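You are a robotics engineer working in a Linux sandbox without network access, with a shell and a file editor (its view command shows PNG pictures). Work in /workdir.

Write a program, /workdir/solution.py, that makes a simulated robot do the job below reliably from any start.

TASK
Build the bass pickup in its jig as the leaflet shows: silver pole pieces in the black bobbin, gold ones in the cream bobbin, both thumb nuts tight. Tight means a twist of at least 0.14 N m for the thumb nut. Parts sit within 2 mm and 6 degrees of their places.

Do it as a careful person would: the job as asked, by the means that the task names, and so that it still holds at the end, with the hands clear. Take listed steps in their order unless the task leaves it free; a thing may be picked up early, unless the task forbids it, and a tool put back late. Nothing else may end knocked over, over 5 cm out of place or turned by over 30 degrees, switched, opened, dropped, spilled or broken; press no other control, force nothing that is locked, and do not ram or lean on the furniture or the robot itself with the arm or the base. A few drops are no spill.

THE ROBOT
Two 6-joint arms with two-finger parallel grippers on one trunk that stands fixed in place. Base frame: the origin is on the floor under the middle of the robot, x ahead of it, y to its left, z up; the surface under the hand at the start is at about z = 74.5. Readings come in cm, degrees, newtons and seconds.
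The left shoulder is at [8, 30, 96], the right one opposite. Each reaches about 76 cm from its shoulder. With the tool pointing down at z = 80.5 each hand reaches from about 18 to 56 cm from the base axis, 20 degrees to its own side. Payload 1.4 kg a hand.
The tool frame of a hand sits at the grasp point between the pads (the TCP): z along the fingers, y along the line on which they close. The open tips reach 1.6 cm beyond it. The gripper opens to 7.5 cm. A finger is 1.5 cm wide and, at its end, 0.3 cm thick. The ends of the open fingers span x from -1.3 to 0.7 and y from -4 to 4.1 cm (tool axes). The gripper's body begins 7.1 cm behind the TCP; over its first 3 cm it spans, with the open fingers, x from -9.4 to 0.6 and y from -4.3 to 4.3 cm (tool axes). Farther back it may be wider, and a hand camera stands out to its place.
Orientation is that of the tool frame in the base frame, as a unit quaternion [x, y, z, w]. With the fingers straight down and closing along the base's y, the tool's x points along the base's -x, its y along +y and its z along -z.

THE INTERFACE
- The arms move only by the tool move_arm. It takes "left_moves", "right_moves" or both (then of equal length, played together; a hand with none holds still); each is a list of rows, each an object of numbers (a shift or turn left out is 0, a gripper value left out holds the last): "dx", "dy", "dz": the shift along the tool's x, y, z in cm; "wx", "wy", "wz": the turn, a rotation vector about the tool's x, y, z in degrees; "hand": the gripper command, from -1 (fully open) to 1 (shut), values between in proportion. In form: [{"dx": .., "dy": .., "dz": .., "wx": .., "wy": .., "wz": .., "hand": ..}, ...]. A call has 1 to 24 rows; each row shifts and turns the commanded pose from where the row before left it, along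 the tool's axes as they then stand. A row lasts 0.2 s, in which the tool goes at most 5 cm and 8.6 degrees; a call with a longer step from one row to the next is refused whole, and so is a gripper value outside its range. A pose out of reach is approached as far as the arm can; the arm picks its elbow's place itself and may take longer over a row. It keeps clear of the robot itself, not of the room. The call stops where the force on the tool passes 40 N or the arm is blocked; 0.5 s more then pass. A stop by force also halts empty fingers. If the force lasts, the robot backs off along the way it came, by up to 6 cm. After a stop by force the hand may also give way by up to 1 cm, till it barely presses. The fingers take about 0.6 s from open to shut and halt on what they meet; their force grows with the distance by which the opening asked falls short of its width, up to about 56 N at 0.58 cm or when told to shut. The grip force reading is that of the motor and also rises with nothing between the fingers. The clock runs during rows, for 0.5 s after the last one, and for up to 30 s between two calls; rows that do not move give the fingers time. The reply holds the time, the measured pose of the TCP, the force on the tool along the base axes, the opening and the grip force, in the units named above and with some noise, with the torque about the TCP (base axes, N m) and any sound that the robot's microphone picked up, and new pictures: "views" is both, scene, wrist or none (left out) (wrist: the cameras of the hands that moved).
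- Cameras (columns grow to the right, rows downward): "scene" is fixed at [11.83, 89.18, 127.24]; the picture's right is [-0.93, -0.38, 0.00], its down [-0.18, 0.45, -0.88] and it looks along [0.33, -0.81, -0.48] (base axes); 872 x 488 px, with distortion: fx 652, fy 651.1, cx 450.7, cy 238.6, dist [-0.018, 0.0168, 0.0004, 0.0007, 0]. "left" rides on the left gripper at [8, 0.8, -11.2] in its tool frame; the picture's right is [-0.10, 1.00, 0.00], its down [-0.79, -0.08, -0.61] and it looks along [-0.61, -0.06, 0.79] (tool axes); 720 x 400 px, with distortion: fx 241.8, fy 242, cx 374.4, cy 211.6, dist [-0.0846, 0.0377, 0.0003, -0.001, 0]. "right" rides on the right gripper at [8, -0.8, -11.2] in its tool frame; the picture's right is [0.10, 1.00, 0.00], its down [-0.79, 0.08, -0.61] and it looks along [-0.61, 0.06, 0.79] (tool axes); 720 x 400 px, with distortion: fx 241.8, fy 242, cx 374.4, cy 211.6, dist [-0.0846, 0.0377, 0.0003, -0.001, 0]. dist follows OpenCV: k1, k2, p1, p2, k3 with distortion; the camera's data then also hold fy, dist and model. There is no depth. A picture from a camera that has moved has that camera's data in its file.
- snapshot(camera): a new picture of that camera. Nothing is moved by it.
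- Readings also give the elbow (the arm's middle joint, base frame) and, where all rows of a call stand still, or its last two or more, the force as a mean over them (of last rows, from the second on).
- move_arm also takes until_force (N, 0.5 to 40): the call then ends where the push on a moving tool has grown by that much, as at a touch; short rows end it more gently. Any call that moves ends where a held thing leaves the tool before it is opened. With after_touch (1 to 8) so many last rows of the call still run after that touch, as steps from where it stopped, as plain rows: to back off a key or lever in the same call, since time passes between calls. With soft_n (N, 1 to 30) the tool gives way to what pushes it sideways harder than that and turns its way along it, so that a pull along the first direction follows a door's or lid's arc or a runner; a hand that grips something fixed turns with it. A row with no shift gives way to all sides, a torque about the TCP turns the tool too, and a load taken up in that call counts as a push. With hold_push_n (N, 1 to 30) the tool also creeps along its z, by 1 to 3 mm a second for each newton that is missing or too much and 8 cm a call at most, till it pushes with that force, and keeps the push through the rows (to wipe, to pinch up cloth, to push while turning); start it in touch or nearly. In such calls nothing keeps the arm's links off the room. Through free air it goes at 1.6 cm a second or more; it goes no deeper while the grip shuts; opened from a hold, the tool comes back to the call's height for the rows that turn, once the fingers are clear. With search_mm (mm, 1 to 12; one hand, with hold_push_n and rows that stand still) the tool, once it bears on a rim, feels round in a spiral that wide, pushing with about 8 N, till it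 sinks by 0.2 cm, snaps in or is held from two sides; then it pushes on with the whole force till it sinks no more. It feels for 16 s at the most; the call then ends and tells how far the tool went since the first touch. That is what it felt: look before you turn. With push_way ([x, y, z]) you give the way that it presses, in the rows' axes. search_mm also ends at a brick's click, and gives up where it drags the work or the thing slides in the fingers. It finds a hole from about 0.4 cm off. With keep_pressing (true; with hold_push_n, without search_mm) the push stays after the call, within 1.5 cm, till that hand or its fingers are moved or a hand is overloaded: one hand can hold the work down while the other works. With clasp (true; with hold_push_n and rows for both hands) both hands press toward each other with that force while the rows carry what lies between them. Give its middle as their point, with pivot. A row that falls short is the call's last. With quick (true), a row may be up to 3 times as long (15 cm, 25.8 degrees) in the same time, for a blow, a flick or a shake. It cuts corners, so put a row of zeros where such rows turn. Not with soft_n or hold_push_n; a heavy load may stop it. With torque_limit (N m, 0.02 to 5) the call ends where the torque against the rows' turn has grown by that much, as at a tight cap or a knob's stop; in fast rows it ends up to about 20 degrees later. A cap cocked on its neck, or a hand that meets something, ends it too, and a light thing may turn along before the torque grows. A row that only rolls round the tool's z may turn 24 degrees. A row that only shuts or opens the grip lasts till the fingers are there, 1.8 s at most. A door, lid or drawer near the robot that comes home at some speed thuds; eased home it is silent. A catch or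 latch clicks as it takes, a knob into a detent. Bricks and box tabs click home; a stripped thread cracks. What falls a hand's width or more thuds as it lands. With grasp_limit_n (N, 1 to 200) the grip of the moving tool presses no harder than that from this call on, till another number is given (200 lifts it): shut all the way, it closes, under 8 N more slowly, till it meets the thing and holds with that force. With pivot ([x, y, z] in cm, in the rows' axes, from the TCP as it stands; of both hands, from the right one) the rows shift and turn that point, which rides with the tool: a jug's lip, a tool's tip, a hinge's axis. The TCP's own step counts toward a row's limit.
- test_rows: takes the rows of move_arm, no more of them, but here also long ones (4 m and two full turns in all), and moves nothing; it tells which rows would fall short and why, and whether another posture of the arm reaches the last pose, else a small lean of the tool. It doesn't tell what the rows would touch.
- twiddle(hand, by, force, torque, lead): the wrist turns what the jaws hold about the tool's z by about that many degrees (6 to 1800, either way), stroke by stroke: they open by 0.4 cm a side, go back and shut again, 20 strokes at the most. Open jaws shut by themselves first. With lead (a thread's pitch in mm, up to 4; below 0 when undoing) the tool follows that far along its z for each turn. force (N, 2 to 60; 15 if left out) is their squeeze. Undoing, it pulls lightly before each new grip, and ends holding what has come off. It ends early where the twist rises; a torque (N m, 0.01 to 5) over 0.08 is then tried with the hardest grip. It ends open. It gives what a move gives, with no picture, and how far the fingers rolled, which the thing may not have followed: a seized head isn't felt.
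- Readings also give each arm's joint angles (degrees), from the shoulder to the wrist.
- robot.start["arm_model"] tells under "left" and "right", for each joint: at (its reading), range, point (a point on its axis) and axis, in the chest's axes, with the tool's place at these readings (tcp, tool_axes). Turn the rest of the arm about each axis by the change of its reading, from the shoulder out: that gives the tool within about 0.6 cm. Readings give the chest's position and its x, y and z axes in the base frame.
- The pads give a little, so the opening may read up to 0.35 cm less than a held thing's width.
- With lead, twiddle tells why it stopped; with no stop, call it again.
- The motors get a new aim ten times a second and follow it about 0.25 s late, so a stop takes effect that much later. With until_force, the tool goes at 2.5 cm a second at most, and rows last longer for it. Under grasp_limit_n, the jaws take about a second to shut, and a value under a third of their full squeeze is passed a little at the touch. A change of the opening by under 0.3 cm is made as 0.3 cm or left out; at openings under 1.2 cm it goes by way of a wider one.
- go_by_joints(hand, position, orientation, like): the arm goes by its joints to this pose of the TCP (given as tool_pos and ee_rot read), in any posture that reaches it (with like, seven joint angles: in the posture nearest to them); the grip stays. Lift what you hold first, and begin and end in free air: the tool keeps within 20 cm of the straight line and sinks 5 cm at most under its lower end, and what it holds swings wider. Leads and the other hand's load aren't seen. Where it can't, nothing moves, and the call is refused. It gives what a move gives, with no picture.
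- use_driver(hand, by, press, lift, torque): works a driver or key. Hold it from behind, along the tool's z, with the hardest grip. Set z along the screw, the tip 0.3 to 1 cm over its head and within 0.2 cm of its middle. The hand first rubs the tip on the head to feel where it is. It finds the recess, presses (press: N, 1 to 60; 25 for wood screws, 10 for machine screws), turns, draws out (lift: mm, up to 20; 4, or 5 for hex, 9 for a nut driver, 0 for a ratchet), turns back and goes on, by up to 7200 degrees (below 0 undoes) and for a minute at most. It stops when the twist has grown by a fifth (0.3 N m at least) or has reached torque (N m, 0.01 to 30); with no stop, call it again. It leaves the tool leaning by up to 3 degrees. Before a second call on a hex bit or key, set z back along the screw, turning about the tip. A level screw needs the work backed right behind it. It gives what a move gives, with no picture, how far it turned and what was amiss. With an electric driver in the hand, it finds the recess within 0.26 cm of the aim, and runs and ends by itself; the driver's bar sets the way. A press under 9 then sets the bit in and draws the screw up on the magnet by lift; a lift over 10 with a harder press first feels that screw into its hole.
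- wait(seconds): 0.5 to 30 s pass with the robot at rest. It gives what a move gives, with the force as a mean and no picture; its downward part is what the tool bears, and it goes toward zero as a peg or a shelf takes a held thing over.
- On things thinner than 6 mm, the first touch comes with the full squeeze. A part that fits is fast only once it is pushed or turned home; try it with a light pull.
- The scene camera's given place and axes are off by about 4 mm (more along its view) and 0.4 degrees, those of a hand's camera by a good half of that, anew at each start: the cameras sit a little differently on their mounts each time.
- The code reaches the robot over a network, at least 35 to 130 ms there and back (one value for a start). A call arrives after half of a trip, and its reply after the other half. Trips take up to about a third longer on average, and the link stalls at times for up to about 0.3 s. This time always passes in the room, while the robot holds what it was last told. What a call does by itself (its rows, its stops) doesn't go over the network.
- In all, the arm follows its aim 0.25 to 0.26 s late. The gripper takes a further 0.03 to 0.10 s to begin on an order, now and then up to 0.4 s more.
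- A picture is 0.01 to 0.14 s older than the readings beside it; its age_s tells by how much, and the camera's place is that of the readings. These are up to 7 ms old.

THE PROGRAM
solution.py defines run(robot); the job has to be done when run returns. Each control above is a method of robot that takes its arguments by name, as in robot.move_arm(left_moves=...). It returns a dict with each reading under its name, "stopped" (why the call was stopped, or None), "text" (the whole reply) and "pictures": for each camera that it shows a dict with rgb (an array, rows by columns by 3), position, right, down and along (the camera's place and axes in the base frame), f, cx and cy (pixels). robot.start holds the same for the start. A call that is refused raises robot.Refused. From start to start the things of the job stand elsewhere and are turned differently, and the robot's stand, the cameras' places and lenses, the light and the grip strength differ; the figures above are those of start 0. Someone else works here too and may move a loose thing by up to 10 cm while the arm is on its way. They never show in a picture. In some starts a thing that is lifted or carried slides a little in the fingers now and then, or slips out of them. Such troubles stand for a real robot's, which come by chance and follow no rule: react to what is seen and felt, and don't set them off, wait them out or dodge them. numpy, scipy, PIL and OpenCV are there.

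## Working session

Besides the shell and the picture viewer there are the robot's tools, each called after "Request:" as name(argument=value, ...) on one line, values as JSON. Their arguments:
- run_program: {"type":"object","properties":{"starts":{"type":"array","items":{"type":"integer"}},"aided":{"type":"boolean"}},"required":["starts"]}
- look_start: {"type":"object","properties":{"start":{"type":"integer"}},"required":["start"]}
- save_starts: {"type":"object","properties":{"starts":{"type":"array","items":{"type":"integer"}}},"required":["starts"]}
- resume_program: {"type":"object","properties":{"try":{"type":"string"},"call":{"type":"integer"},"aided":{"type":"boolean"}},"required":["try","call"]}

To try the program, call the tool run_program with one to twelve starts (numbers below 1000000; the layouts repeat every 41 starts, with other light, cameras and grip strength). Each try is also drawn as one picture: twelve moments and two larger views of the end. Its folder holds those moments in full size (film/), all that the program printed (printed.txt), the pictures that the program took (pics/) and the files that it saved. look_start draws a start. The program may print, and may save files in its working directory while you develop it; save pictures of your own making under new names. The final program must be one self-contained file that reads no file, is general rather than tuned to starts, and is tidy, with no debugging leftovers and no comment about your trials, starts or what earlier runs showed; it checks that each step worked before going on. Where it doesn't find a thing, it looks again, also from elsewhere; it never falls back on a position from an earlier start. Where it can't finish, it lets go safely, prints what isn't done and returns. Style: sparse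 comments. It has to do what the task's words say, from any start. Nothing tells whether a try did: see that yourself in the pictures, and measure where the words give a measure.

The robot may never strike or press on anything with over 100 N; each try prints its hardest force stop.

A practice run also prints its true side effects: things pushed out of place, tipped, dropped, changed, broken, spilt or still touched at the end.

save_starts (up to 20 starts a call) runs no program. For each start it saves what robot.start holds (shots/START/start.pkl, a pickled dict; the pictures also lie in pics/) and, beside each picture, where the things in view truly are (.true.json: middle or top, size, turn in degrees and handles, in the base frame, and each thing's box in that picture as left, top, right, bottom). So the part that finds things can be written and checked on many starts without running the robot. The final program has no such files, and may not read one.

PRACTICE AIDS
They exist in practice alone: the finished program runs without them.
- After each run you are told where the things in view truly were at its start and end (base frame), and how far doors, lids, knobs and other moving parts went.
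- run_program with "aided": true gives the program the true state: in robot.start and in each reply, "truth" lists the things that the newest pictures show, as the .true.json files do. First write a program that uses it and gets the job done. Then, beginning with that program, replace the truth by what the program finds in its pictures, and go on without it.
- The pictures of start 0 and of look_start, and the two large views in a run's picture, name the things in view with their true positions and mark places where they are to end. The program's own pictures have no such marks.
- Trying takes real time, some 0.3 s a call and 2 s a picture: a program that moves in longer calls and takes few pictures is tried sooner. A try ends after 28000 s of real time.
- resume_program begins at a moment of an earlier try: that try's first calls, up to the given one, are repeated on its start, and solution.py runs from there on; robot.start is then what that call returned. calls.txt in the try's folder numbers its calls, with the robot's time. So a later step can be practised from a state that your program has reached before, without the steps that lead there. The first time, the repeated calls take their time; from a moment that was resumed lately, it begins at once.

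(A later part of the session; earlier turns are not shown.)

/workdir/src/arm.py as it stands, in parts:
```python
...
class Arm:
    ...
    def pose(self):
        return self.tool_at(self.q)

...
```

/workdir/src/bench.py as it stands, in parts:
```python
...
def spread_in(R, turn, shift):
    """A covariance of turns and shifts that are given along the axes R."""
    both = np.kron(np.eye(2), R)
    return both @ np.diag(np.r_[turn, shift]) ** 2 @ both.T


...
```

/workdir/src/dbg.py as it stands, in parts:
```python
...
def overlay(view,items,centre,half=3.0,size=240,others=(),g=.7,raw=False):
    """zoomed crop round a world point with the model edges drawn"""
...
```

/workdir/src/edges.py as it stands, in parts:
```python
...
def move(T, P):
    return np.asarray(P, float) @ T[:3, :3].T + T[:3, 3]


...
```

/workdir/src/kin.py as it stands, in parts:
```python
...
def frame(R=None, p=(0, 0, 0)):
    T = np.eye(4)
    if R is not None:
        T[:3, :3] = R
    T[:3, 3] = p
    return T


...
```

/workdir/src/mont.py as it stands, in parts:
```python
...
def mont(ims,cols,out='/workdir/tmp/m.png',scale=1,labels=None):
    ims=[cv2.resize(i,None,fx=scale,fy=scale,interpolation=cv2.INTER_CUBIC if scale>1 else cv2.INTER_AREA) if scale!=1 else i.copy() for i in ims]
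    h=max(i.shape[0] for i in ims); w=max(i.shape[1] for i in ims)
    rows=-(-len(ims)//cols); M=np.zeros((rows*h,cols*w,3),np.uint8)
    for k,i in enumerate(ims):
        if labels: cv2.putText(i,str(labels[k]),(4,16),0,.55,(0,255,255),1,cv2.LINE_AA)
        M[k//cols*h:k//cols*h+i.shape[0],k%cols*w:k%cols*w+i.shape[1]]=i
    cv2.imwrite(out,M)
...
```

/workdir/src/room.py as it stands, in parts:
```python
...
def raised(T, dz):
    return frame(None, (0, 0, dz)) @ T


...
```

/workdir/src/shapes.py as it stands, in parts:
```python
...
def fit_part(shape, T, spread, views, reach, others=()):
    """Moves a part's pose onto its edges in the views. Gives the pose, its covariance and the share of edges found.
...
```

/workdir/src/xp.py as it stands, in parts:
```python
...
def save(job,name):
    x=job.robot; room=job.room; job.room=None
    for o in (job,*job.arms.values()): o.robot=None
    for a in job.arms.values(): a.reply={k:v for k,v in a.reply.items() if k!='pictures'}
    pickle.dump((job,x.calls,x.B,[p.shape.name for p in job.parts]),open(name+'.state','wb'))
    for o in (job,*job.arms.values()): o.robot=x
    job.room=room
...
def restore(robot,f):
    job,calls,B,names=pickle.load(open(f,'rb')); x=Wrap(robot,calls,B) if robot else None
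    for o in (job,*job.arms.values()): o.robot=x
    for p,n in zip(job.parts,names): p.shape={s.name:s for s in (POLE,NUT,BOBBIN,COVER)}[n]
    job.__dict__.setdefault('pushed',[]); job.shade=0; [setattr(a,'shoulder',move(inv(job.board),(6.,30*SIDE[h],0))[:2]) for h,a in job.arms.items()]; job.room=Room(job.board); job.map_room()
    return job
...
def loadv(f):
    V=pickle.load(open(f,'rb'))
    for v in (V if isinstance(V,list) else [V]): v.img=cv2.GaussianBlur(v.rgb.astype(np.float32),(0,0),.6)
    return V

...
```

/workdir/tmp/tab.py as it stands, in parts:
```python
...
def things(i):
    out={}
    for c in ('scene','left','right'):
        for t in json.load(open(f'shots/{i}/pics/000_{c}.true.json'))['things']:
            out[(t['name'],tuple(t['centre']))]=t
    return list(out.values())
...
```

```bash
cd /workdir; f(){ grep -v "    aim" runs/$1/log.txt | awk -v a=">>> $2" 'index($0,a){f=1} f&&/^<<</{exit} f' | grep -E "$3" | cut -c1-185; echo; }; f 058_start36 "gold pole 2" "route|in hand|carry|touch|peck|Trying|in jig|on rim" | head -34;  f 058_start31 "silver pole 3" "route|in hand|carry|touch|peck|Trying|in jig"; f 058_start1 "silver pole 2" "route|in hand|carry|touch|peck|Trying|in jig"
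```

```text
route pole [-14.31 -22.75   0.14] right cost 0.2 direct 0.2 start 0.1 to [ 1.23 -1.01  3.9 ] [0. 0. 1.] G [0. 0. 0.] [0.   0.   1.65]
  in hand [-0.19  0.02  1.45] [ 0.  0. -1.]
carry cost [0.16]
  touch 0.09
  on rim [0.86 0.86] [ 0.04  0.01  0.   -0.02  0.03  0.05] TRUE[ 0.02  0.02 -0.  ] t0 y22 #210
  peck left 0.03 d1 0.23 felt 0.76 seen 0.76 share 0.00 T [-0.69  1.02 -3.06 -0.08 -0.01 -0.76] TRUE[-0.1   0.02 -0.8 ] t1 y20 #225 [  -9.35   48.81   74.69   55.58    0.68 -100.1 ]
  in jig [ 0.6  -1.18  0.   -0.06 -0.04  0.31] [0.41 0.52] TRUE[-0.04  0.05 -0.31] t0 y20 #231
Trying again: the pole is not down in its place
route pole [ 1.17 -1.04  3.71] right cost 0.8 direct 0.8 start 0.6 to [ 1.17 -1.02  3.9 ] [0. 0. 1.] G [0. 5. 0.] [0.09 0.   1.65]
  in hand [-0.03  0.01  1.57] [ 0.09  0.   -1.  ]
carry cost [0.16]
  touch -0.25
  on rim [0.61 0.61] [-0.04 -0.02 -0.   -0.1   0.13 -0.3 ] TRUE[-0.02  0.07 -0.  ] t0 y22 #261
  peck left 0.07 d1 0.09 felt 0.09 seen 0.12 share 0.00 T [-0.94  0.62  1.43 -0.02 -0.04 -0.09] TRUE[-0.11 -0.04 -0.1 ] t1 y20 #275 [ 3.14 54.3  63.02 62.92 -4.82 72.1 ]
  on rim [0.46 0.5 ] [-0.03 -0.03  0.    0.03 -0.03  0.09] TRUE[-0.12  0.03 -0.1 ] t1 y20 #275
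  peck left 0.05 d1 0.05 felt 0.02 seen 0.08 share 0.45 T [-1.58  1.35  6.39  0.03 -0.01 -0.02] TRUE[-0.04  0.03 -0.1 ] t2 y25 #289 [ 3.42 54.16 63.38 63.2  -4.9  76.9 ]
  on rim [0.46 0.46] [-0.08 -0.04  0.    0.02 -0.03  0.02] TRUE[-0.09  0.07 -0.1 ] t2 y25 #289
  peck left 0.03 d1 0.08 felt 0.10 seen 0.15 share 0.00 T [-1.83  1.39  7.18  0.05 -0.06 -0.1 ] TRUE[-0.04  0.03 -0.3 ] t2 y26 #294 [ 3.48 54.14 63.7  63.23 -5.01 77.69]
  on rim [0.55 0.55] [ 0.06  0.   -0.    0.02 -0.01  0.1 ] TRUE[-0.1  0.1 -0.3] t2 y26 #294
  peck left 0.01 d1 -0.06 felt -0.14 seen -0.01 share 0.37 T [-1.94  1.36  7.99  0.02 -0.06  0.14] TRUE[-0.11  0.1  -0.1 ] t2 y27 #304 [ 3.58 53.94 63.82 63.3  -5.1  78.3 ]
  on rim [0.33 0.45] [-0.03 -0.04  0.    0.03  0.01 -0.14] TRUE[-0.16  0.15 -0.1 ] t2 y27 #304
  peck left 0.03 d1 0.08 felt 0.02 seen 0.09 share 0.41 T [-2.29  1.3   9.27  0.07 -0.05 -0.02] TRUE[-0.04  0.03 -0.1 ] t3 y28 #317 [ 3.66 53.79 64.17 63.27 -5.31 79.51]
  on rim [0.49 0.49] [-0.04 -0.04  0.   -0.01  0.    0.02] TRUE[-0.1   0.07 -0.1 ] t3 y28 #317
  peck left 0.04 d1 -0.05 felt -0.07 seen 0.04 share 0.38 T [-2.47  1.25 10.77 -0.    0.03  0.07] TRUE[-0.18  0.17 -0.  ] t3 y30 #326 [ 3.8  53.38 64.79 63.   -5.4  80.9 ]
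  on rim [0.48 0.5 ] [-0.02 -0.02  0.    0.04 -0.06 -0.07] TRUE[-0.22  0.2  -0.  ] t3 y30 #326
  peck left 0.00 d1 0.06 felt 0.03 seen 0.09 share 0.54 T [-2.74  1.4  12.15  0.01 -0.04 -0.03] TRUE[-0.25  0.24 -0.  ] t3 y31 #332 [ 3.99 53.36 64.78 63.1  -5.41 82.1 ]
  on rim [0.58 0.58] [ 0.02 -0.02  0.    0.03  0.02  0.03] TRUE[-0.3   0.26 -0.  ] t3 y31 #332
  peck left 0.02 d1 0.08 felt 0.03 seen 0.12 share 0.64 T [-2.98  1.64 14.4  -0.05 -0.07 -0.03] TRUE[-0.39  0.24 -0.  ] t3 y33 #339 [ 4.26 52.9  65.58 62.87 -5.41 84.11]
  on rim [0.7 0.7] [ 0.06  0.   -0.    0.11  0.07  0.03] TRUE[-0.45  0.25 -0.  ] t3 y33 #339
  peck left 0.03 d1 0.02 felt 0.07 seen 0.27 share 0.46 T [-3.34  2.16 17.61  0.01 -0.   -0.07] TRUE[-0.46  0.45 -0.  ] t4 y37 #347 [ 4.46 52.88 65.73 63.24 -5.48 87.09]
  on rim [0.53 0.55] [-0.   -0.03  0.    0.06  0.01  0.07] TRUE[-0.53  0.44 -0.  ] t4 y37 #347
  peck left 0.09 d1 0.07 felt 0.02 seen 0.28 share 0.53 T [-3.55  2.53 19.65  0.03 -0.06 -0.02] TRUE[-0.53  0.38 -0.  ] t4 y39 #363 [ 4.35 52.52 66.42 63.21 -5.52 89.1 ]
  on rim [0.61 0.61] [-0.02  0.01  0.    0.05  0.08  0.02] TRUE[-0.61  0.36 -0.  ] t4 y39 #363
Trying again: the pole will not go on
route pole [-2.42  9.02  1.11] left cost 7.1 direct 7.1 start 5.3 to [-1.16  0.95  3.91] [0. 0. 1.] G [  0. -50.   0.] [-1.45  0.    1.27]
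  in hand [ 0.05 -0.06  2.22] [-0.77  0.   -0.64]
carry cost [1.27]
  touch 0.02
  peck left 0.17 d1 0.05 felt -0.03 seen -0.01 share 0.41 T [-0.8  -2.39 -2.73  0.11  0.09  0.03] TRUE[ 0.16  0.35 -0.01] t3 y75 #501 [-16.03  49.63  77.77  46.16 -49.8  -85.01]
  peck left 0.06 d1 0.00 felt -0.02 seen -0.01 share 0.62 T [-0.8  -2.25 -2.89 -0.    0.08  0.02] TRUE[ 0.06  0.35 -0.01] t3 y75 #517 [-16.09  49.67  77.61  46.62 -49.9  -85.2 ]
  peck left 0.02 d1 0.05 felt -0.00 seen -0.01 share 0.60 T [-0.89 -2.2  -2.92 -0.07 -0.03  0.  ] TRUE[ 0.06  0.35 -0.01] t3 y74 #522 [-15.89  49.6   77.78  46.48 -49.9  -85.3 ]
  peck left 0.04 d1 0.05 felt 0.03 seen 0.02 share 0.53 T [-1.04 -2.43 -3.05  0.09  0.16 -0.03] TRUE[ 0.16  0.55 -0.01] t3 y74 #533 [-15.6   49.82  77.49  46.88 -50.1  -85.9 ]
  peck left 0.11 d1 0.01 felt -0.03 seen -0.01 share 0.43 T [-1.86 -6.11 -5.05 -0.05  0.12  0.03] TRUE[ 0.16  0.35 -0.01] t7 y72 #552 [-16.02  48.07  81.    43.41 -50.11 -88.6 ]
  peck left 0.07 d1 0.01 felt -0.02 seen -0.02 share 0.41 T [-2.13 -7.81 -7.37 -0.12  0.12  0.02] TRUE[ 0.06  0.35 -0.01] t8 y70 #568 [-16.01  48.24  80.59  44.68 -50.09 -92.2 ]
  peck left 0.03 d1 0.04 felt 0.02 seen -0.02 share 0.44 T [-2.23 -7.79 -7.57 -0.17  0.03 -0.02] TRUE[ 0.06  0.45 -0.01] t9 y69 #575 [-15.76  48.43  80.28  45.17 -50.18 -92.71]
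  peck left 0.02 d1 0.06 felt -0.00 seen -0.01 share 0.33 T [-2.58 -8.17 -8.32 -0.14  0.05  0.  ] TRUE[ 0.16  0.45 -0.01] t9 y69 #583 [-15.61  48.79  79.79  46.   -50.5  -94.1 ]
  peck left 0.04 d1 0.07 felt 0.02 seen -0.07 share 0.39 T [-2.8  -8.53 -9.51 -0.31  0.09 -0.02] TRUE[-0.04  0.45 -0.01] t10 y68 #590 [-15.55  48.94  79.48  47.26 -50.6  -96.11]
  peck left 0.03 d1 0.06 felt 0.01 seen -0.04 share 0.26 T [-2.99 -9.46 -9.99 -0.2   0.05 -0.01] TRUE[ 0.16  0.45 -0.01] t11 y67 #597 [-15.62  48.89  79.64  46.74 -50.61 -96.79]
Trying again: the pole will not go on
route pole [-11.79  13.68   1.1 ] left cost 0.9 direct 0.9 start 0.8 to [-1.19  0.96  3.9 ] [0. 0. 1.] G [  0. -25.   0.] [-0.44  0.    1.85]
  in hand [ 0.33 -0.04  1.84] [-0.42  0.   -0.91]
carry cost [0.05]
  touch 0.05
  peck left 0.10 d1 0.06 felt 0.09 seen 0.10 share 0.47 T [ 0.9  -1.06 -4.19 -0.01  0.01 -0.09] TRUE[-0.01  0.04 -0.1 ] t1 y61 #651 [-27.25  43.69  81.45  36.26 -16.88 -44.71]
  peck left 0.15 d1 -0.03 felt -0.07 seen -0.05 share 0.20 T [  2.13  -3.56 -11.55   0.16   0.09   0.07] TRUE[ 0.19 -0.06 -0.  ] t4 y54 #665 [-27.79  43.62  81.4   37.1  -16.9  -52.3 ]
  peck left 0.11 d1 0.24 felt 0.84 seen 0.85 share 0.64 T [  2.28  -2.55 -11.95  -0.08   0.01  -0.84] TRUE[-0.01 -0.06 -0.9 ] t3 y54 #682 [-27.75  44.82  81.11  37.3  -17.22 -52.6 ]
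  in jig [-0.05  0.01 -0.    0.    0.02 -0.  ] [0.63 0.62] TRUE[-0.01 -0.08 -0.  ] t0 y54 #688

route pole [ 2.41 11.5   1.09] right cost 0.5 direct 0.5 start 0.4 to [-1.16 -1.02  3.9 ] [0. 0. 1.] G [  0. -20.   0.] [-0.36  0.    1.59]
  in hand [-0.16  0.01  1.3 ] [-0.34 -0.   -0.94]
carry cost [inf]
Trying again: the pole sits badly in the hand
route pole [-5.59 34.94  0.23] right cost 10.0 direct 10.0 start 8.3 to [-1.21 -1.01  3.89] [0. 0. 1.] G [  0. -50.   0.] [-1.45  0.    1.27]
  in hand [0.42 0.04 1.98] [-0.77 -0.   -0.63]
carry cost [1.25]
  touch -0.04
  peck left 0.02 d1 0.07 felt 0.03 seen 0.04 share 0.58 T [ 0.73 -1.18 -1.06  0.03 -0.05 -0.03] TRUE[-0.21  0.3   0.01] t1 y-58 #487 [   9.14   42.71   91.63   51.12  -49.28 -100.5 ]
  peck left 0.03 d1 0.06 felt 0.03 seen 0.08 share 0.63 T [ 0.04 -0.68 -0.29  0.05 -0.01 -0.03] TRUE[-0.21  0.16  0.01] t1 y-57 #492 [  9.19  42.87  91.49  51.06 -49.49 -99.31]
  peck left 0.02 d1 0.06 felt 0.03 seen 0.08 share 0.64 T [-0.12 -0.62 -0.22  0.01 -0.06 -0.03] TRUE[-0.21  0.16  0.01] t1 y-58 #501 [  9.15  42.88  91.49  51.2  -49.59 -99.2 ]
  peck left 0.01 d1 0.07 felt 0.01 seen 0.07 share 0.57 T [-0.27 -0.65 -0.23  0.04 -0.06 -0.01] TRUE[-0.21  0.16  0.01] t1 y-58 #508 [  9.16  43.01  91.33  51.42 -49.71 -99.3 ]
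  peck left 0.03 d1 0.01 felt -0.00 seen -0.01 share 0.41 T [ 0.18 -1.27 -0.83  0.11  0.01  0.  ] TRUE[-0.14  0.23  0.01] t2 y-59 #514 [   9.13   43.16   91.17   51.5   -49.9  -100.3 ]
  peck left 0.03 d1 0.06 felt 0.03 seen 0.07 share 0.59 T [-0.79 -0.59  0.11  0.04 -0.08 -0.03] TRUE[-0.14  0.23  0.01] t2 y-58 #527 [  9.25  43.33  90.92  51.7  -50.01 -99.  ]
  peck left 0.03 d1 -0.02 felt 0.00 seen -0.03 share 0.50 T [-1.43 -0.07  0.69  0.11  0.02 -0.  ] TRUE[-0.21  0.3   0.01] t3 y-58 #536 [  9.27  43.61  90.41  52.1  -50.11 -98.1 ]
  peck left 0.03 d1 0.10 felt 0.06 seen 0.02 share 0.50 T [-1.86  0.22  1.06  0.03 -0.02 -0.06] TRUE[-0.21  0.3   0.01] t3 y-57 #547 [  9.42  43.78  90.34  52.29 -50.17 -97.7 ]
  peck left 0.03 d1 0.07 felt 0.02 seen 0.06 share 0.55 T [-1.61 -0.15  0.38  0.06 -0.05 -0.02] TRUE[-0.28  0.23  0.01] t3 y-58 #554 [  9.28  43.96  90.04  52.75 -50.32 -98.79]
  peck left 0.03 d1 0.02 felt 0.02 seen 0.03 share 0.50 T [-1.75 -0.27  0.39  0.12 -0.02 -0.02] TRUE[-0.14  0.23  0.01] t4 y-58 #564 [  9.43  44.07  89.89  52.91 -50.5  -98.9 ]
Trying again: the pole will not go on
route pole [-14.74  -9.35  -0.46] right cost 4.5 direct 4.5 start 3.4 to [-1.2  -1.01  3.9 ] [0. 0. 1.] G [ 0. 50.  0.] [1.26 0.   1.27]
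  in hand [-0.27  0.01  1.85] [ 0.77 -0.   -0.64]
carry cost [0.65]
  touch -0.06
  peck left 0.01 d1 0.21 felt 0.61 seen 0.51 share 0.00 T [-1.82  0.77  1.43  0.04 -0.03 -0.61] TRUE[ 0.07  0.02 -0.6 ] t2 y-17 #611 [ 14.91  63.87  70.82  68.94 -44.9   59.99]
  in jig [ 0.07  0.    0.    0.   -0.03 -0.  ] [0.67 0.68] TRUE[0.07 0.04 0.  ] t0 y-18 #618
```

```bash
cd /workdir/tmp; cat sv.py; cat ../src/dbg.py | head -30; ls ../runs/058_start36/*.view | sed 's/.*v0//' | tr '\n' ' ' | cut -c1-1200; grep -v "    aim" ../runs/058_start36/log.txt | awk 'index($0,">>> gold pole 2"){f=1} f' | grep -E "held|closed|refit|off " | cut -c1-170 | sed -n 6,24p
```

```text
import sys; sys.path.insert(0,'/workdir/src')
from xp import *
# sv.py run centre half cols calls...
run=sys.argv[1]; c=eval(sys.argv[2]); half=float(sys.argv[3]); cols=int(sys.argv[4])
mont([overlay(loadv('/workdir/runs/%s/v%04d.view'%(run,int(k)))[0],[],c,half,1320//cols if cols>2 else 500,raw=True) for k in sys.argv[5:]],cols,labels=sys.argv[5:])
from shapes import *
from mont import *
np.set_printoptions(precision=2,suppress=True,linewidth=220)
def overlay(view,items,centre,half=3.0,size=240,others=(),g=.7,raw=False):
    """zoomed crop round a world point with the model edges drawn"""
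    c=view.project(np.array(centre,float)); r=half*view.f[0]/np.linalg.norm(np.array(centre)-view.T[:3,3]); k=size/(2*r)
    M=np.array([[k,0,size/2-k*c[0]],[0,k,size/2-k*c[1]]])
    im=cv2.warpAffine(view.rgb[...,::-1],M,(size,size),flags=cv2.INTER_CUBIC); im=(255*(im/255.)**g).astype(np.uint8)
    if not raw:
      for shape,T in items:
        for a in visible_edges(shape,T,view,others)[1]:
            p=M@np.r_[a,1]
            if abs(p).max()<2000: cv2.circle(im,tuple(np.int32(p*8)),8,(255,0,255),-1,cv2.LINE_AA,3)
    return im
def ang(T):
    return np.r_[T[:3,3],rotvec(T[:3,:3])]
SH={'wound bobbin':BOBBIN,'pole piece':POLE,'thumb nut':NUT,'bass pickup cover':COVER}
def true_board(items):
    b=[t for t in items if t['name']=='pickup kit board'][0]
    return frame(rot([0,0,b['yaw']+90]),(*b['centre'][:2],75.4))
def truth_of(V):
    seen={}; B=true_board([t for v in V for t in v.truth])
    for v in V:
        for t in v.truth:
            if t['name'] in SH:
                c=np.array(t['centre']); k=[k for k in seen if k[0]==t['name'] and np.linalg.norm(np.array(k[1])-c)<.8]
                seen[k[0] if k else (t['name'],tuple(c))]=t
    return [(SH[t['name']],move(inv(B),t['centre']),t['tilt']) for t in seen.values()]
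000.view 001.view 005.view 007.view 009.view 011.view 013.view 017.view 019.view 021.view 023.view 025.view 027.view 029.view 031.view 033.view 035.view 037.view 039.view 041.view 043.view 045.view 047.view 049.view 051.view 053.view 055.view 057.view 060.view 062.view 064.view 066.view 069.view 072.view 074.view 081.view 083.view 085.view 087.view 089.view 091.view 093.view 095.view 097.view 099.view 101.view 105.view 107.view 109.view 111.view 113.view 115.view 118.view 120.view 125.view 127.view 129.view 131.view 133.view 136.view 139.view 141.view 148.view 150.view 152.view 154.view 156.view 158.view 160.view 162.view 164.view 167.view 169.view 175.view 177.view 189.view 193.view 195.view 197.view 199.view 201.view 204.view 206.view 210.view 212.view 225.view 229.view 231.view 233.view 235.view 237.view 239.view 241.view 243.view 245.view 247.view 250.view 252.view 261.view 263.view 275.view 277.view 289.view 291.view 294.view 296.view 304.view 306.view 317.view 319.view 326.view 328.view 332.view 334.view 339.view 341.view 347.view 349.view 363.view 368.view 373.view 375.view 377.view 379.view 381.view 383.view 385.view 389.view 391.view 396.view 398.view 407.view 411.view 413
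  refit pole share 0.68 [-0.    0.02 -0.01 -0.01  0.02  0.  ] [350] TRUE[-0.05  0.01  0.06] t0 y82 #201
  held pole shares [0.91 0.91 0.91] [-0.    0.06 -0.   -0.    0.   -0.  ] 362 TRUE[-0.03  0.04  0.07] t0 y23 #204
  held pole shares [0.84 0.84 0.35] [-0.01 -0.06 -0.   -0.01 -0.01 -0.  ] 361 TRUE[-0.05  0.08 -0.01] t0 y23 #206
  held pole shares [0.88 0.88 0.89] [-0.    0.09 -0.   -0.   -0.   -0.  ] 363 TRUE[-0.05 -0.03 -0.06] t1 y22 #212
  refit pole share 0.72 [ 0.   -0.01 -0.    0.06 -0.08 -0.  ] [322] TRUE[-0.09  0.13 -0.31] t0 y20 #241
  off [ 0.12 -0.16  0.34 -0.02  0.25 -3.6 ] [ 3.19 50.06 64.59 63.51 -4.91 70.4 ]
  refit pole share 0.65 [ 0.02 -0.01  0.02  0.04 -0.07 -0.  ] [282] TRUE[-0.13  0.2  -0.31] t0 y20 #243
  off [ 0.41 -0.39  0.15  0.19  0.1  -0.16] [ 3.42 52.62 68.27 57.52 -5.   70.4 ]
  refit pole share 0.49 [-0.   -0.   -0.   -0.01 -0.01 -0.  ] [274] TRUE[-0.12  0.21 -0.31] t0 y20 #245
  off [ 0.19 -0.23  0.15  0.13  0.04  0.07] [ 3.19 52.64 68.61 56.79 -5.   70.4 ]
  closed 0.83 0.95
  refit pole share 0.71 [-0.01 -0.01 -0.02 -0.02  0.01  0.  ] [276] TRUE[-0.1   0.2  -0.31] t2 y20 #247
  held pole shares [0.54 0.54 0.64] [ 0.04 -0.17  0.   -0.    0.01 -0.  ] 295 TRUE[-0.14  0.15 -0.37] t0 y20 #250
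  held pole shares [0.52 0.52 0.41] [ 0.02 -0.05  0.   -0.   -0.01 -0.  ] 293 TRUE[-0.11  0.14 -0.3 ] t0 y20 #252
  held pole shares [0.59 0.61 0.61] [ 0.02  0.09  0.    0.   -0.01  0.  ] 297 TRUE[-0.07  0.03  0.01] t1 y22 #263
  held pole shares [0.55 0.56 0.55] [ 0.02  0.01  0.   -0.    0.01 -0.  ] 293 TRUE[-0.07  0.07 -0.13] t1 y20 #277
  held pole shares [0.6 0.6 0.5] [ 0.02 -0.02  0.   -0.02 -0.   -0.01] 303 TRUE[-0.08  0.05 -0.16] t1 y25 #291
  held pole shares [0.61 0.61 0.67] [-0.02  0.07 -0.    0.02  0.02  0.01] 312 TRUE[-0.13  0.09 -0.2 ] t2 y26 #296
  held pole shares [0.43 0.43 0.45] [ 0.01  0.1   0.   -0.01 -0.01 -0.01] 309 TRUE[-0.17  0.02 -0.05] t2 y27 #306
```

```bash
cd /workdir/tmp; python sv.py 058_start36 "(1.2,-1.0,4.2)" 2.5 4 210 225 229 231 261 294 332 363
```

```text
(no output)
```

View /workdir/tmp/m.png

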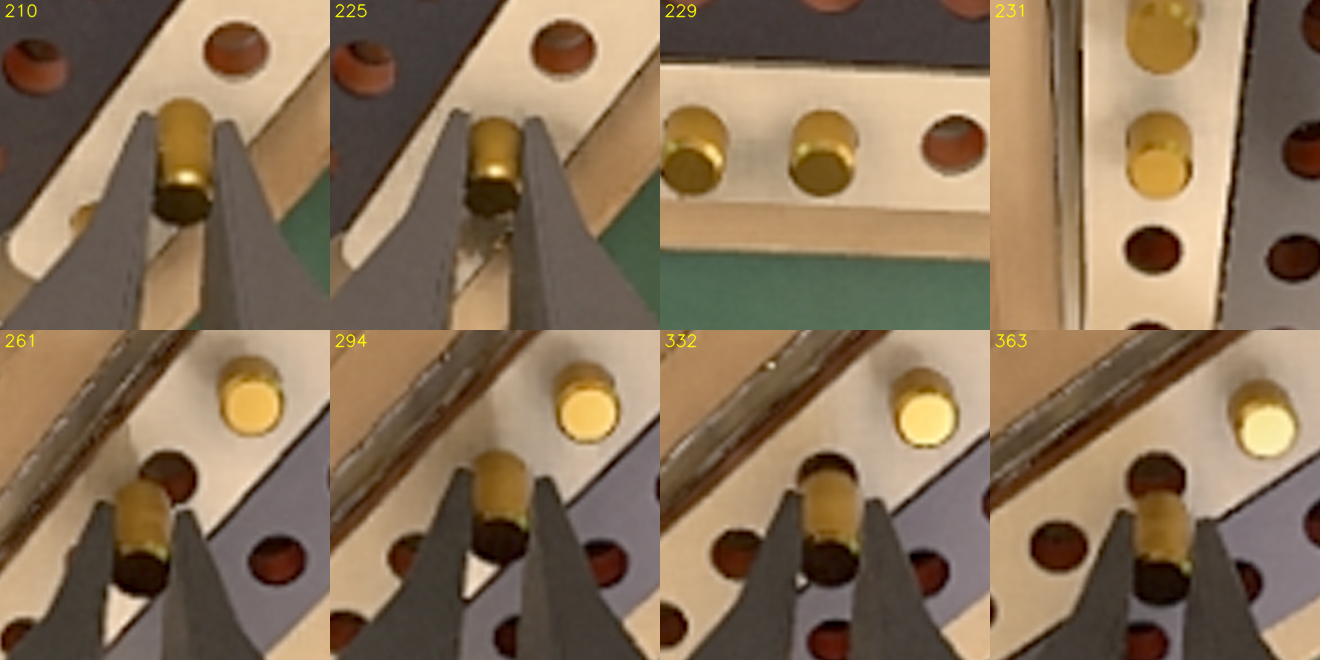

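```bash
cd /workdir; grep -v "    aim" runs/058_start10/log.txt | grep -B3 "not down" | cut -c1-190; grep -h "in jig" runs/053_start{0,8}/log.txt runs/058_start{1,10,21,31,36}/log.txt | awk -F'[][]' '{n=split($4,a," "); split($2,t," "); if(n==2) printf "%s/%s(%s) ", a[1],a[2],t[6]}' ; echo; grep -v "    aim" runs/058_start1/log.txt | grep -B24 -A10 "does not feel" | grep -E "stroke|Trying|in jig" | cut -c1-190 | sed 's/array//; s/  */ /g'
```

```text
  held pole shares [0.46 0.45 0.54] [ 0.03  0.06  0.01 -0.01 -0.   -0.01] 406 TRUE[ 0.03 -0.    0.01] t1 y-56 #165
  peck left 0.03 d1 0.48 felt 0.91 seen 0.91 share 0.00 T [ 0.11  1.32  0.94 -0.06 -0.   -0.91] TRUE[ 0.   -0.03 -0.9 ] t0 y-55 #177 [-14.14  52.7   74.5   62.6   18.28 -68.6 ]
  in jig [ 0.49 -1.    0.   -0.06 -0.03  0.47] [0.22 0.29] TRUE[ 0.06 -0.   -0.47] t0 y-55 #183
Trying again: the pole is not down in its place
0.69/0.43(-0.) 0.62/0.45(-0.01) 0.55/0.39(-0.02) 0.55/0.35(-0.01) 0.51/0.18(-0.01) 0.62/0.65(-0.01) 0.64/0.64(-0.01) 0.62/0.62(-0.) 0.51/0.52(-0.01) 0.51/0.39(-0.01) 0.56/0.39(-0.01) 0.32/0.31(-0.01) 0.63/0.66(-0.01) 0.45/0.47(0.01) 0.57/0.47(-0.) 0.5/0.54(0.1) 0.58/0.57(-0.) 0.5/0.51(-0.02) 0.48/0.52(0.03) 0.53/0.38(-0.01) 0.58/0.35(-0.) 0.59/0.62(-0.01) 0.68/0.72(-0.) 0.67/0.68(-0.) 0.57/0.59(0.) 0.67/0.63(-0.) 0.5/0.5(0.01) 0.22/0.29(0.47) 0.45/0.33(-0.01) 0.57/0.41(-0.01) 0.48/0.41(-0.01) 0.62/0.61(0.) 0.57/0.75(0.03) 0.65/0.71(0.05) 0.44/0.69(0.01) 0.58/0.66(-0.01) 0.54/0.55(0.01) 0.59/0.48(-0.) 0.56/0.29(-0.01) 0.55/0.27(-0.01) 0.52/0.24(-0.02) 0.5/0.3(-0.02) 0.52/0.26(-0.) 0.43/0.29(-0.01) 0.57/0.23(-0.01) 0.54/0.2(0.01) 0.58/0.42(-0.01) 0.56/0.45(-0.01) 0.44/0.42(-0.01) 0.44/0.4(-0.02) 0.58/0.58(0.) 0.59/0.56(-0.) 0.63/0.62(-0.) 0.57/0.6(0.) 0.5/0.15(-0.01) 0.62/0.52(-0.) 0.41/0.52(0.31)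 0.6/0.6(0.) 0.55/0.54(-0.) 0.6/0.54(-0.01) 0.64/0.68(-0.) 0.55/0.6(0.) 0.58/0.6(0.) 0.51/0.33(0.01) 0.45/0.48(-0.01) 
 stroke 119 33 [0.12, -0.13, 0.05] [-0.8, 0.1, 0.4] 2.05 30.0 [ 0.02 -0. -0.02] [0.72 0.03 0.11 0.04] (([ 0.07, -6.15, 4.3 ]), 146.0)
 stroke 119 33 [0.01, 0.0, 0.09] [4.9, -2.0, 0.2] 2.08 29.7 [ 0.1 -0.12 -0.03] [ 0.54 -0.1 0.08 0.01] (([-0. , -6.08, 4.3 ]), 27.0)
 stroke 119 33 [0.23, -0.09, 0.08] [6.7, -3.2, 1.7] 2.08 29.9 [ 0.04 -0.03 -0.03] [ 0.7 -0.02 0.14 -0.01] (([-0. , -6.08, 4.3 ]), -92.0)
 stroke 119 33 [0.1, 0.2, 0.1] [7.9, -2.8, 0.9] 2.05 29.5 [ 0.02 -0.03 -0. ] [ 0.65 -0. 0.18 0.15] (([-0. , -6.08, 4.2 ]), 148.0)
 stroke 119 33 [0.01, -0.05, 0.08] [-1.2, -0.4, 0.4] 2.05 30.4 [ 0.08 -0.05 -0.04] [ 0.59 -0.01 0.09 -0.03] (([-0. , -6.08, 4.2 ]), 30.0)
 stroke 119 33 [-0.05, -0.17, 0.08] [-1.6, 0.3, 1.3] 2.08 29.8 [-0.06 -0.09 -0.06] [ 0.71 -0.01 0.11 0.03] (([-0. , -6.08, 4.2 ]), -90.0)
 stroke 119 33 [0.07, -0.18, 0.05] [5.1, -0.4, 0.4] 2.05 29.5 [-0.01 -0.02 -0. ] [ 0.95 -0.01 0.13 0.12] (([-0. , -6.08, 4.2 ]), 151.0)
 stroke 119 33 [0.14, -0.13, 0.11] [1.3, -1.7, 1.1] 2.05 29.0 [-0. 0.02 -0.03] [ 1.12 -0. 0.17 0.02] (([-0. , -6.08, 4.1 ]), 33.0)
 stroke 119 33 [-0.04, -0.05, 0.07] [4.5, -0.6, 0.7] 2.08 29.4 [ 0.01 0.01 -0.08] [0.74 0.05 0.14 0.04] (([-0. , -6.08, 4.1 ]), -86.0)
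 stroke 119 33 [0.11, -0.2, 0.07] [-1.8, -1.0, -0.5] 2.05 29.9 [-0.08 -0.05 -0.04] [ 0.76 -0.02 0.13 -0. ] (([-0. , -6.08, 4.1 ]), 154.0)
 stroke 118 33 [0.17, -0.23, 0.04] [3.1, -1.9, 0.4] 2.05 29.9 [-0.04 -0.02 -0.07] [ 1.31 -0.05 0.11 -0. ] (([-0. , -6.08, 4.1 ]), 102.0)
 stroke 118 33 [0.03, 0.0, 0.1] [3.7, -0.2, -0.4] 2.05 29.6 [-0.09 -0.05 -0.06] [ 1.48 -0.04 0.11 -0.04] (([-0. , -6.08, 4.1 ]), 83.0)
 stroke 118 39 [0.06, 0.03, 0.15] [4.0, -2.0, -0.1] 2.05 40.0 [ 0.07 -0.05 -0.02] [ 1.69 -0.01 0.12 -0.12] (([-0. , -6.08, 4.1 ]), 64.0)
 stroke 118 45 [0.14, -0.06, 0.19] [4.4, -2.6, -1.0] 2.05 50.3 [-0.01 0.01 -0.05] [ 1.69 0.02 0.11 -0.13] (([-0. , -6.08, 4.1 ]), 46.0)
 stroke 119 51 [0.03, 0.17, 0.12] [6.3, -0.8, 1.9] 2.03 49.8 [-0.07 0.05 0.01] [ 1.13 -0.01 0.14 -0.09] (([-0. , -6.08, 4.1 ]), 33.0)
 stroke 118 57 [0.05, -0.18, 0.16] [4.5, -1.3, 0.1] 2.03 49.5 [0.1 0.05 0.09] [ 1.92 -0.05 0.1 -0.01] (([-0. , -6.08, 4.1 ]), 21.0)
 stroke 119 63 [0.01, 0.08, 0.04] [2.5, -0.5, -0.3] 2.03 49.9 [ 0.04 0.05 -0.05] [ 1. 0.01 0.1 -0.13] (([-0. , -6.08, 4.1 ]), 10.0)
 stroke 118 69 [0.24, -0.07, 0.14] [8.4, -3.1, -0.9] 2.05 50.8 [ 0.05 -0.11 -0.1 ] [ 1.49 0.03 0.09 -0.14] (([-0. , -6.08, 4.1 ]), 2.0)
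 stroke 118 75 [-0.06, 0.12, 0.13] [5.4, -0.9, -0.5] 2.03 50.1 [-0.13 -0.03 -0.05] [ 1.72 -0.02 0.12 -0.13] (([-0. , -6.08, 4.1 ]), -8.0)
 in jig [-0.08 -0.03 0. -0.03 0.05 -0.11] [0.52] TRUE[0.04 0.03 0.11] t0 y-51 #940
Trying again: the nut does not feel tight
 stroke 118 33 [0.1, 0.02, 0.25] [0.9, 0.1, 0.8] 2.05 29.8 [-0.01 -0. 0.12] [1.63 0.09 0.01 0.07] (([-0. , -6.08, 4.1 ]), -3.0)
 stroke 88 33 [0.01, 0.06, -0.02] [4.1, -1.9, -1.5] 0.0 34.1 [ 0.05 -0.05 -0.04] [32.31 1.47 1.11 0.07] (([-0.07, -6.15, 4.1 ]), -3.0)
Trying again: stopped in row 13 (right hand): the held thing left the tool; the commanded pose is now the measured one
```

```bash
cd /workdir; grep -h "^probe" runs/05*/log.txt | cut -c1-220; cat runs/058_start1/printed.txt | tail -5; tail -3 runs/058_start1/calls.txt | cut -c1-300; grep -l "twiddle" runs/*/calls.txt | head -20
```

```text
probe right free -0.02 -0.18/0 -0.21/0 -0.25/0 -0.23/0 -0.22/0 -0.24/1 -0.19/1 -0.18/1 -0.27/1
probe right free -0.07 -0.23/0 -0.26/1 -0.36/1 -0.25/1 -0.28/1 -0.31/1 -0.26/1 -0.23/1 -0.13/1
probe right free -0.05 -0.19/0 -0.40/0 -0.29/0 -0.33/0 -0.27/1 -0.34/1 -0.47/1 -0.28/1 -0.28/1
probe left free -0.04 -0.21/0 -0.22/0 -0.29/0 -0.35/0 -0.35/1 -0.33/1 -0.39/1 -0.33/1 -0.35/1
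probe right free -0.06 -0.12/0 -0.16/0 -0.14/0 -0.13/0 -0.13/0 -0.22/0 -0.24/0 -0.30/1 -0.33/1
probe left free -0.05 -0.12/0 -0.16/1 -0.13/1 -0.20/1 -0.29/1 -0.29/1 -0.30/2 -0.26/4 -0.23/7
probe right free -0.08 -0.14/0 -0.16/0 -0.29/1 -0.23/1 -0.30/1 -0.24/1 -0.32/1 -0.34/1 -0.50/2
probe right free -0.01 -0.11/1 -0.22/1 -0.36/1 -0.37/1 -0.45/1 -0.49/1 -0.57/1 -0.45/1 -0.43/1
fitted 13 failures 7 calls 1499
1497 2031.7 s move_arm
1498 2032.6 s move_arm
1499 2034.2 s move_arm
runs/017_start1/calls.txt
runs/050_start0/calls.txt
```

```bash
cd /workdir/tmp; grep -il "crack" ../runs/*/log.txt ../runs/*/printed.txt | head; python - <<'E'
import sys,re,glob; sys.path.insert(0,'/workdir/src')
from xp import *
ims=[];labs=[]
for run in ['053_start0','053_start8','058_start1','058_start10','058_start21','058_start31','058_start36']:
    name=None
    for l in open(f'/workdir/runs/{run}/log.txt'):
        if l.startswith('>>>'): name=l[4:].strip()
        if l.startswith('  in jig') and 'pole' in name:
            s=[float(x) for x in re.findall(r'\[([^\]]*)\]',l)[1].split()]
            if s[0]<0.46:
                k=int(l.split('#')[1]); c=(ROW if 'gold' in name else -ROW,HOLE_ROW[int(name[-1])-1],4.0)
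                try:
                    for kk in (k-2,k):
                        ims.append(overlay(loadv(f'/workdir/runs/{run}/v{kk:04d}.view')[0],[],c,1.8,220,raw=True)); labs.append('%s %d %.2f'%(run[9:],kk,s[0]))
                except Exception as e: print(e)
mont(ims,6,labels=labs)
E
```

```text
(no output)
```

View /workdir/tmp/m.png

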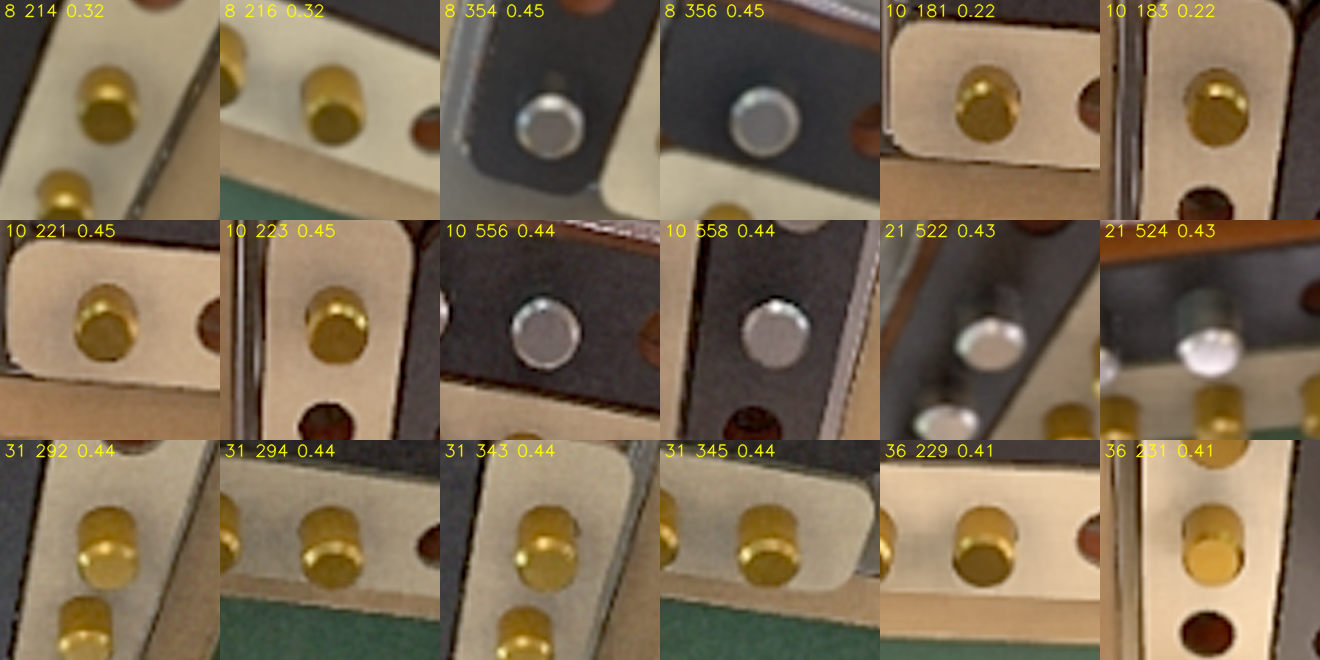

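```bash
cd /workdir/tmp; cat > seat.py <<'E'
import sys,re,glob; sys.path.insert(0,'/workdir/src')
from xp import *
import kin
R=[]
for run in ['053_start0','053_start8','058_start1','058_start10','058_start21','058_start31','058_start36']:
    name=None; n=-1
    for l in open(f'/workdir/runs/{run}/log.txt'):
        if l.startswith('>>>'): name=l[4:].strip(); n+=1
        if l.startswith('  in jig') and 'pole' in name:
            j=restore(None,f'/workdir/runs/{run}/s{n+1:02d}.state')
            k=int(l.split('#')[1]); x=ROW if 'gold' in name else -ROW; i=int(name[-1])-1
            b=next(p for p in j.parts if p.shape is BOBBIN and p.pose[0,3]*x>0)
            V=[loadv(f'/workdir/runs/{run}/v{kk:04d}.view')[0] for kk in (k-2,k)]
            for neg in (0,1):
                if i+neg>3: continue
                seat=frame(None,move(b.pose,(0,HOLE_ROW[i+neg],.65))+(0,0,-.2))
                part=min([p for p in j.parts if p.shape is POLE and p.pose is not None],key=lambda p:np.linalg.norm(p.pose[:3,3]-seat[:3,3])) if not neg else None
                oth=j.things(part,seat); row=[neg]
                for T,turn,shift in [(seat,[.5]*3,(.04,.04,.03)),(seat,[.5]*3,(.1,.1,.03)),(raised(seat,.6),[2]*3,(.05,.05,.3)),(raised(seat,1.3),[2]*3,(.1,.1,.05)),(raised(seat,.7),[2]*3,(.1,.1,.1))]:
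                    f=fit_part(POLE,T,spread_in(np.eye(3),turn,shift),V,2*max(shift),oth); row+=[f[2],f[0][2,3]-seat[2,3]]
                R.append(row+[x>0])
R=np.array(R,float); np.save('seat.npy',R)
for neg in (0,1):
  for gold in (1,0):
    r=R[(R[:,0]==neg)&(R[:,-1]==gold)]; print('neg',neg,'gold',gold,len(r))
    for c in (1,3,5,7,9): print('  ',np.percentile(r[:,c],[0,5,50,95,100]),np.percentile(r[:,c+1],[0,50,100]))
E
python seat.py
```

```text
neg 0 gold 1 30
   [0.32 0.42 0.55 0.63 0.69] [-0.02 -0.01  0.  ]
   [0.43 0.48 0.61 0.68 0.7 ] [-0.01 -0.    0.  ]
   [0.25 0.29 0.42 0.61 0.66] [-0.02  0.3   0.66]
   [0.17 0.2  0.25 0.31 0.32] [1.25 1.28 1.31]
   [0.22 0.23 0.3  0.38 0.39] [0.61 0.7  0.81]
neg 0 gold 0 28
   [0.43 0.47 0.57 0.67 0.67] [-0.02 -0.    0.01]
   [0.43 0.47 0.62 0.73 0.75] [-0.01 -0.    0.  ]
   [0.18 0.28 0.6  0.71 0.76] [-0.02  0.05  0.81]
   [0.19 0.21 0.25 0.33 0.36] [1.26 1.3  1.31]
   [0.18 0.23 0.33 0.54 0.57] [0.62 0.68 0.75]
neg 1 gold 1 23
   [0.11 0.12 0.17 0.3  0.3 ] [-0.  0.  0.]
   [0.15 0.15 0.2  0.3  0.31] [-0.  0.  0.]
   [0.12 0.13 0.2  0.25 0.25] [0.39 0.62 0.96]
   [0.16 0.17 0.21 0.27 0.3 ] [1.24 1.28 1.29]
   [0.12 0.12 0.18 0.21 0.23] [0.62 0.7  0.74]
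neg 1 gold 0 21
   [0.09 0.09 0.17 0.26 0.28] [-0.01  0.    0.01]
   [0.07 0.1  0.18 0.26 0.28] [-0.  0.  0.]
   [0.1  0.11 0.15 0.18 0.18] [0.37 0.82 1.04]
   [0.12 0.12 0.16 0.2  0.21] [1.27 1.29 1.31]
   [0.1  0.1  0.14 0.19 0.21] [0.67 0.7  0.78]
```

```bash
cd /workdir; for w in bobbin cover nut; do echo $w; cat runs/05[3-9]*/log.txt runs/060*/log.txt | awk -v w=$w '/^>>>/{on=index($0,w)} on&&/  in jig/' | awk -F'[][]' '{split($2,t," "); n=split($4,a," "); m=0; for(i=2;i<=n;i++) if(a[i]>m) m=a[i]; printf "%s/%s(%s) ", a[1],m,t[6]}'; echo; done; cat runs/05[3-9]*/log.txt | grep "^bobbin" | cut -c1-140 | awk 'NR%6==0' | head -30
```

```text
bobbin
0.42/0.75(0.2) 0.79/0.79(-0.01) 0.47/0.42(0.01) 0.74/0.78(0.02) 0.2/0.64(0.38) 0.19/0.61(0.42) 0.76/0.8(-0.02) 0.31/0.32(-0.) 0.74/0.78(0.02) 0.45/0.39(-0.) 0.72/0.75(0.) 0.53/0.53(-0.) 0.58/0.6(-0.01) 0.39/0.55(-0.) 0.82/0.82(-0.) 0.48/0.43(0.) 0.76/0.78(0.) 0.55/0.53(-0.) 0.62/0.64(0.01) 0.28/0.67(0.2) 0.69/0.7(-0.01) 
cover
0.51/0.52(-0.01) 0.5/0.51(-0.02) 0.5/0.5(0.01) 0.54/0.55(0.01) 0.54/0.2(0.01) 0.5/0.15(-0.01) 0.45/0.48(-0.01) 
nut
0.56/0(-0.03) 0.51/0(-0.08) 0.51/0(-0.06) 0.49/0(-0.08) 0.46/0(-0.11) 0.48/0(-0.1) 0.45/0(-0.07) 0.52/0(-0.08) 0.44/0(-0.07) 0.52/0(-0.11) 0.45/0(-0.08) 0.54/0(-0.07) 0.54/0(-0.08) 0.14/0(0.05) 0.55/0(0.03) 0.53/0(-0.04) 0.55/0(-0.08) 0.56/0(-0.02) 0.48/0(-0.02) 0.52/0(-0.05) 0.46/0(-0.05) 0.64/0(-0.03) 0.51/0(-0.05) 0.59/0(-0.06) 0.57/0(-0.09) 0.11/0(0.01) 0.52/0(-0.05) 0.45/0(-0.05) 0.57/0(-0.06) 0.56/0(-0.07) 
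bobbin [ 1.17 -0.08  2.95] [-0.01  0.01 -0.08 -0.03 -0.03 -0.  ] TRUE[ 0.03  0.01 -0.05] t0 y0 #371
bobbin [ 1.17 -0.08  2.95] [-0.01  0.01 -0.04 -0.03 -0.03 -0.  ] TRUE[ 0.03  0.01 -0.05] t0 y0 #580
bobbin [-1.15  0.02  2.95] [ 0.01  0.01 -0.15  0.05  0.03 -0.  ] TRUE[ 0.09  0.05 -0.05] t0 y0 #146
bobbin [-1.19  0.01  2.95] [ 0.    0.   -0.1   0.03  0.03  0.  ] TRUE[ 0.06 -0.01 -0.05] t0 y0 #350
bobbin [ 1.26 -0.03  2.95] [ 0.01  0.01  0.12  0.05 -0.01 -0.  ] TRUE[ 0.04 -0.07 -0.05] t0 y0 #171
bobbin [ 1.18 -0.04  2.95] [ 0.01  0.   -0.17 -0.02 -0.   -0.  ] TRUE[ 0.02 -0.06 -0.05] t0 y0 #588
bobbin [-1.16 -0.    2.96] [ 0.    0.01 -0.07  0.02  0.02  0.01] TRUE[ 0.06  0.   -0.06] t0 y0 #353
bobbin [ 1.22 -0.06  2.95] [-0.02  0.01  0.06  0.01 -0.02  0.  ] TRUE[-0.02 -0.01 -0.05] t0 y0 #158
bobbin [ 1.14 -0.08  2.95] [-0.01 -0.    0.04 -0.04 -0.03  0.  ] TRUE[-0.08  0.01 -0.05] t0 y0 #504
bobbin [ 1.15 -0.08  2.95] [-0.01 -0.   -0.02 -0.04 -0.03  0.  ] TRUE[-0.09  0.01 -0.05] t0 y0 #722
```

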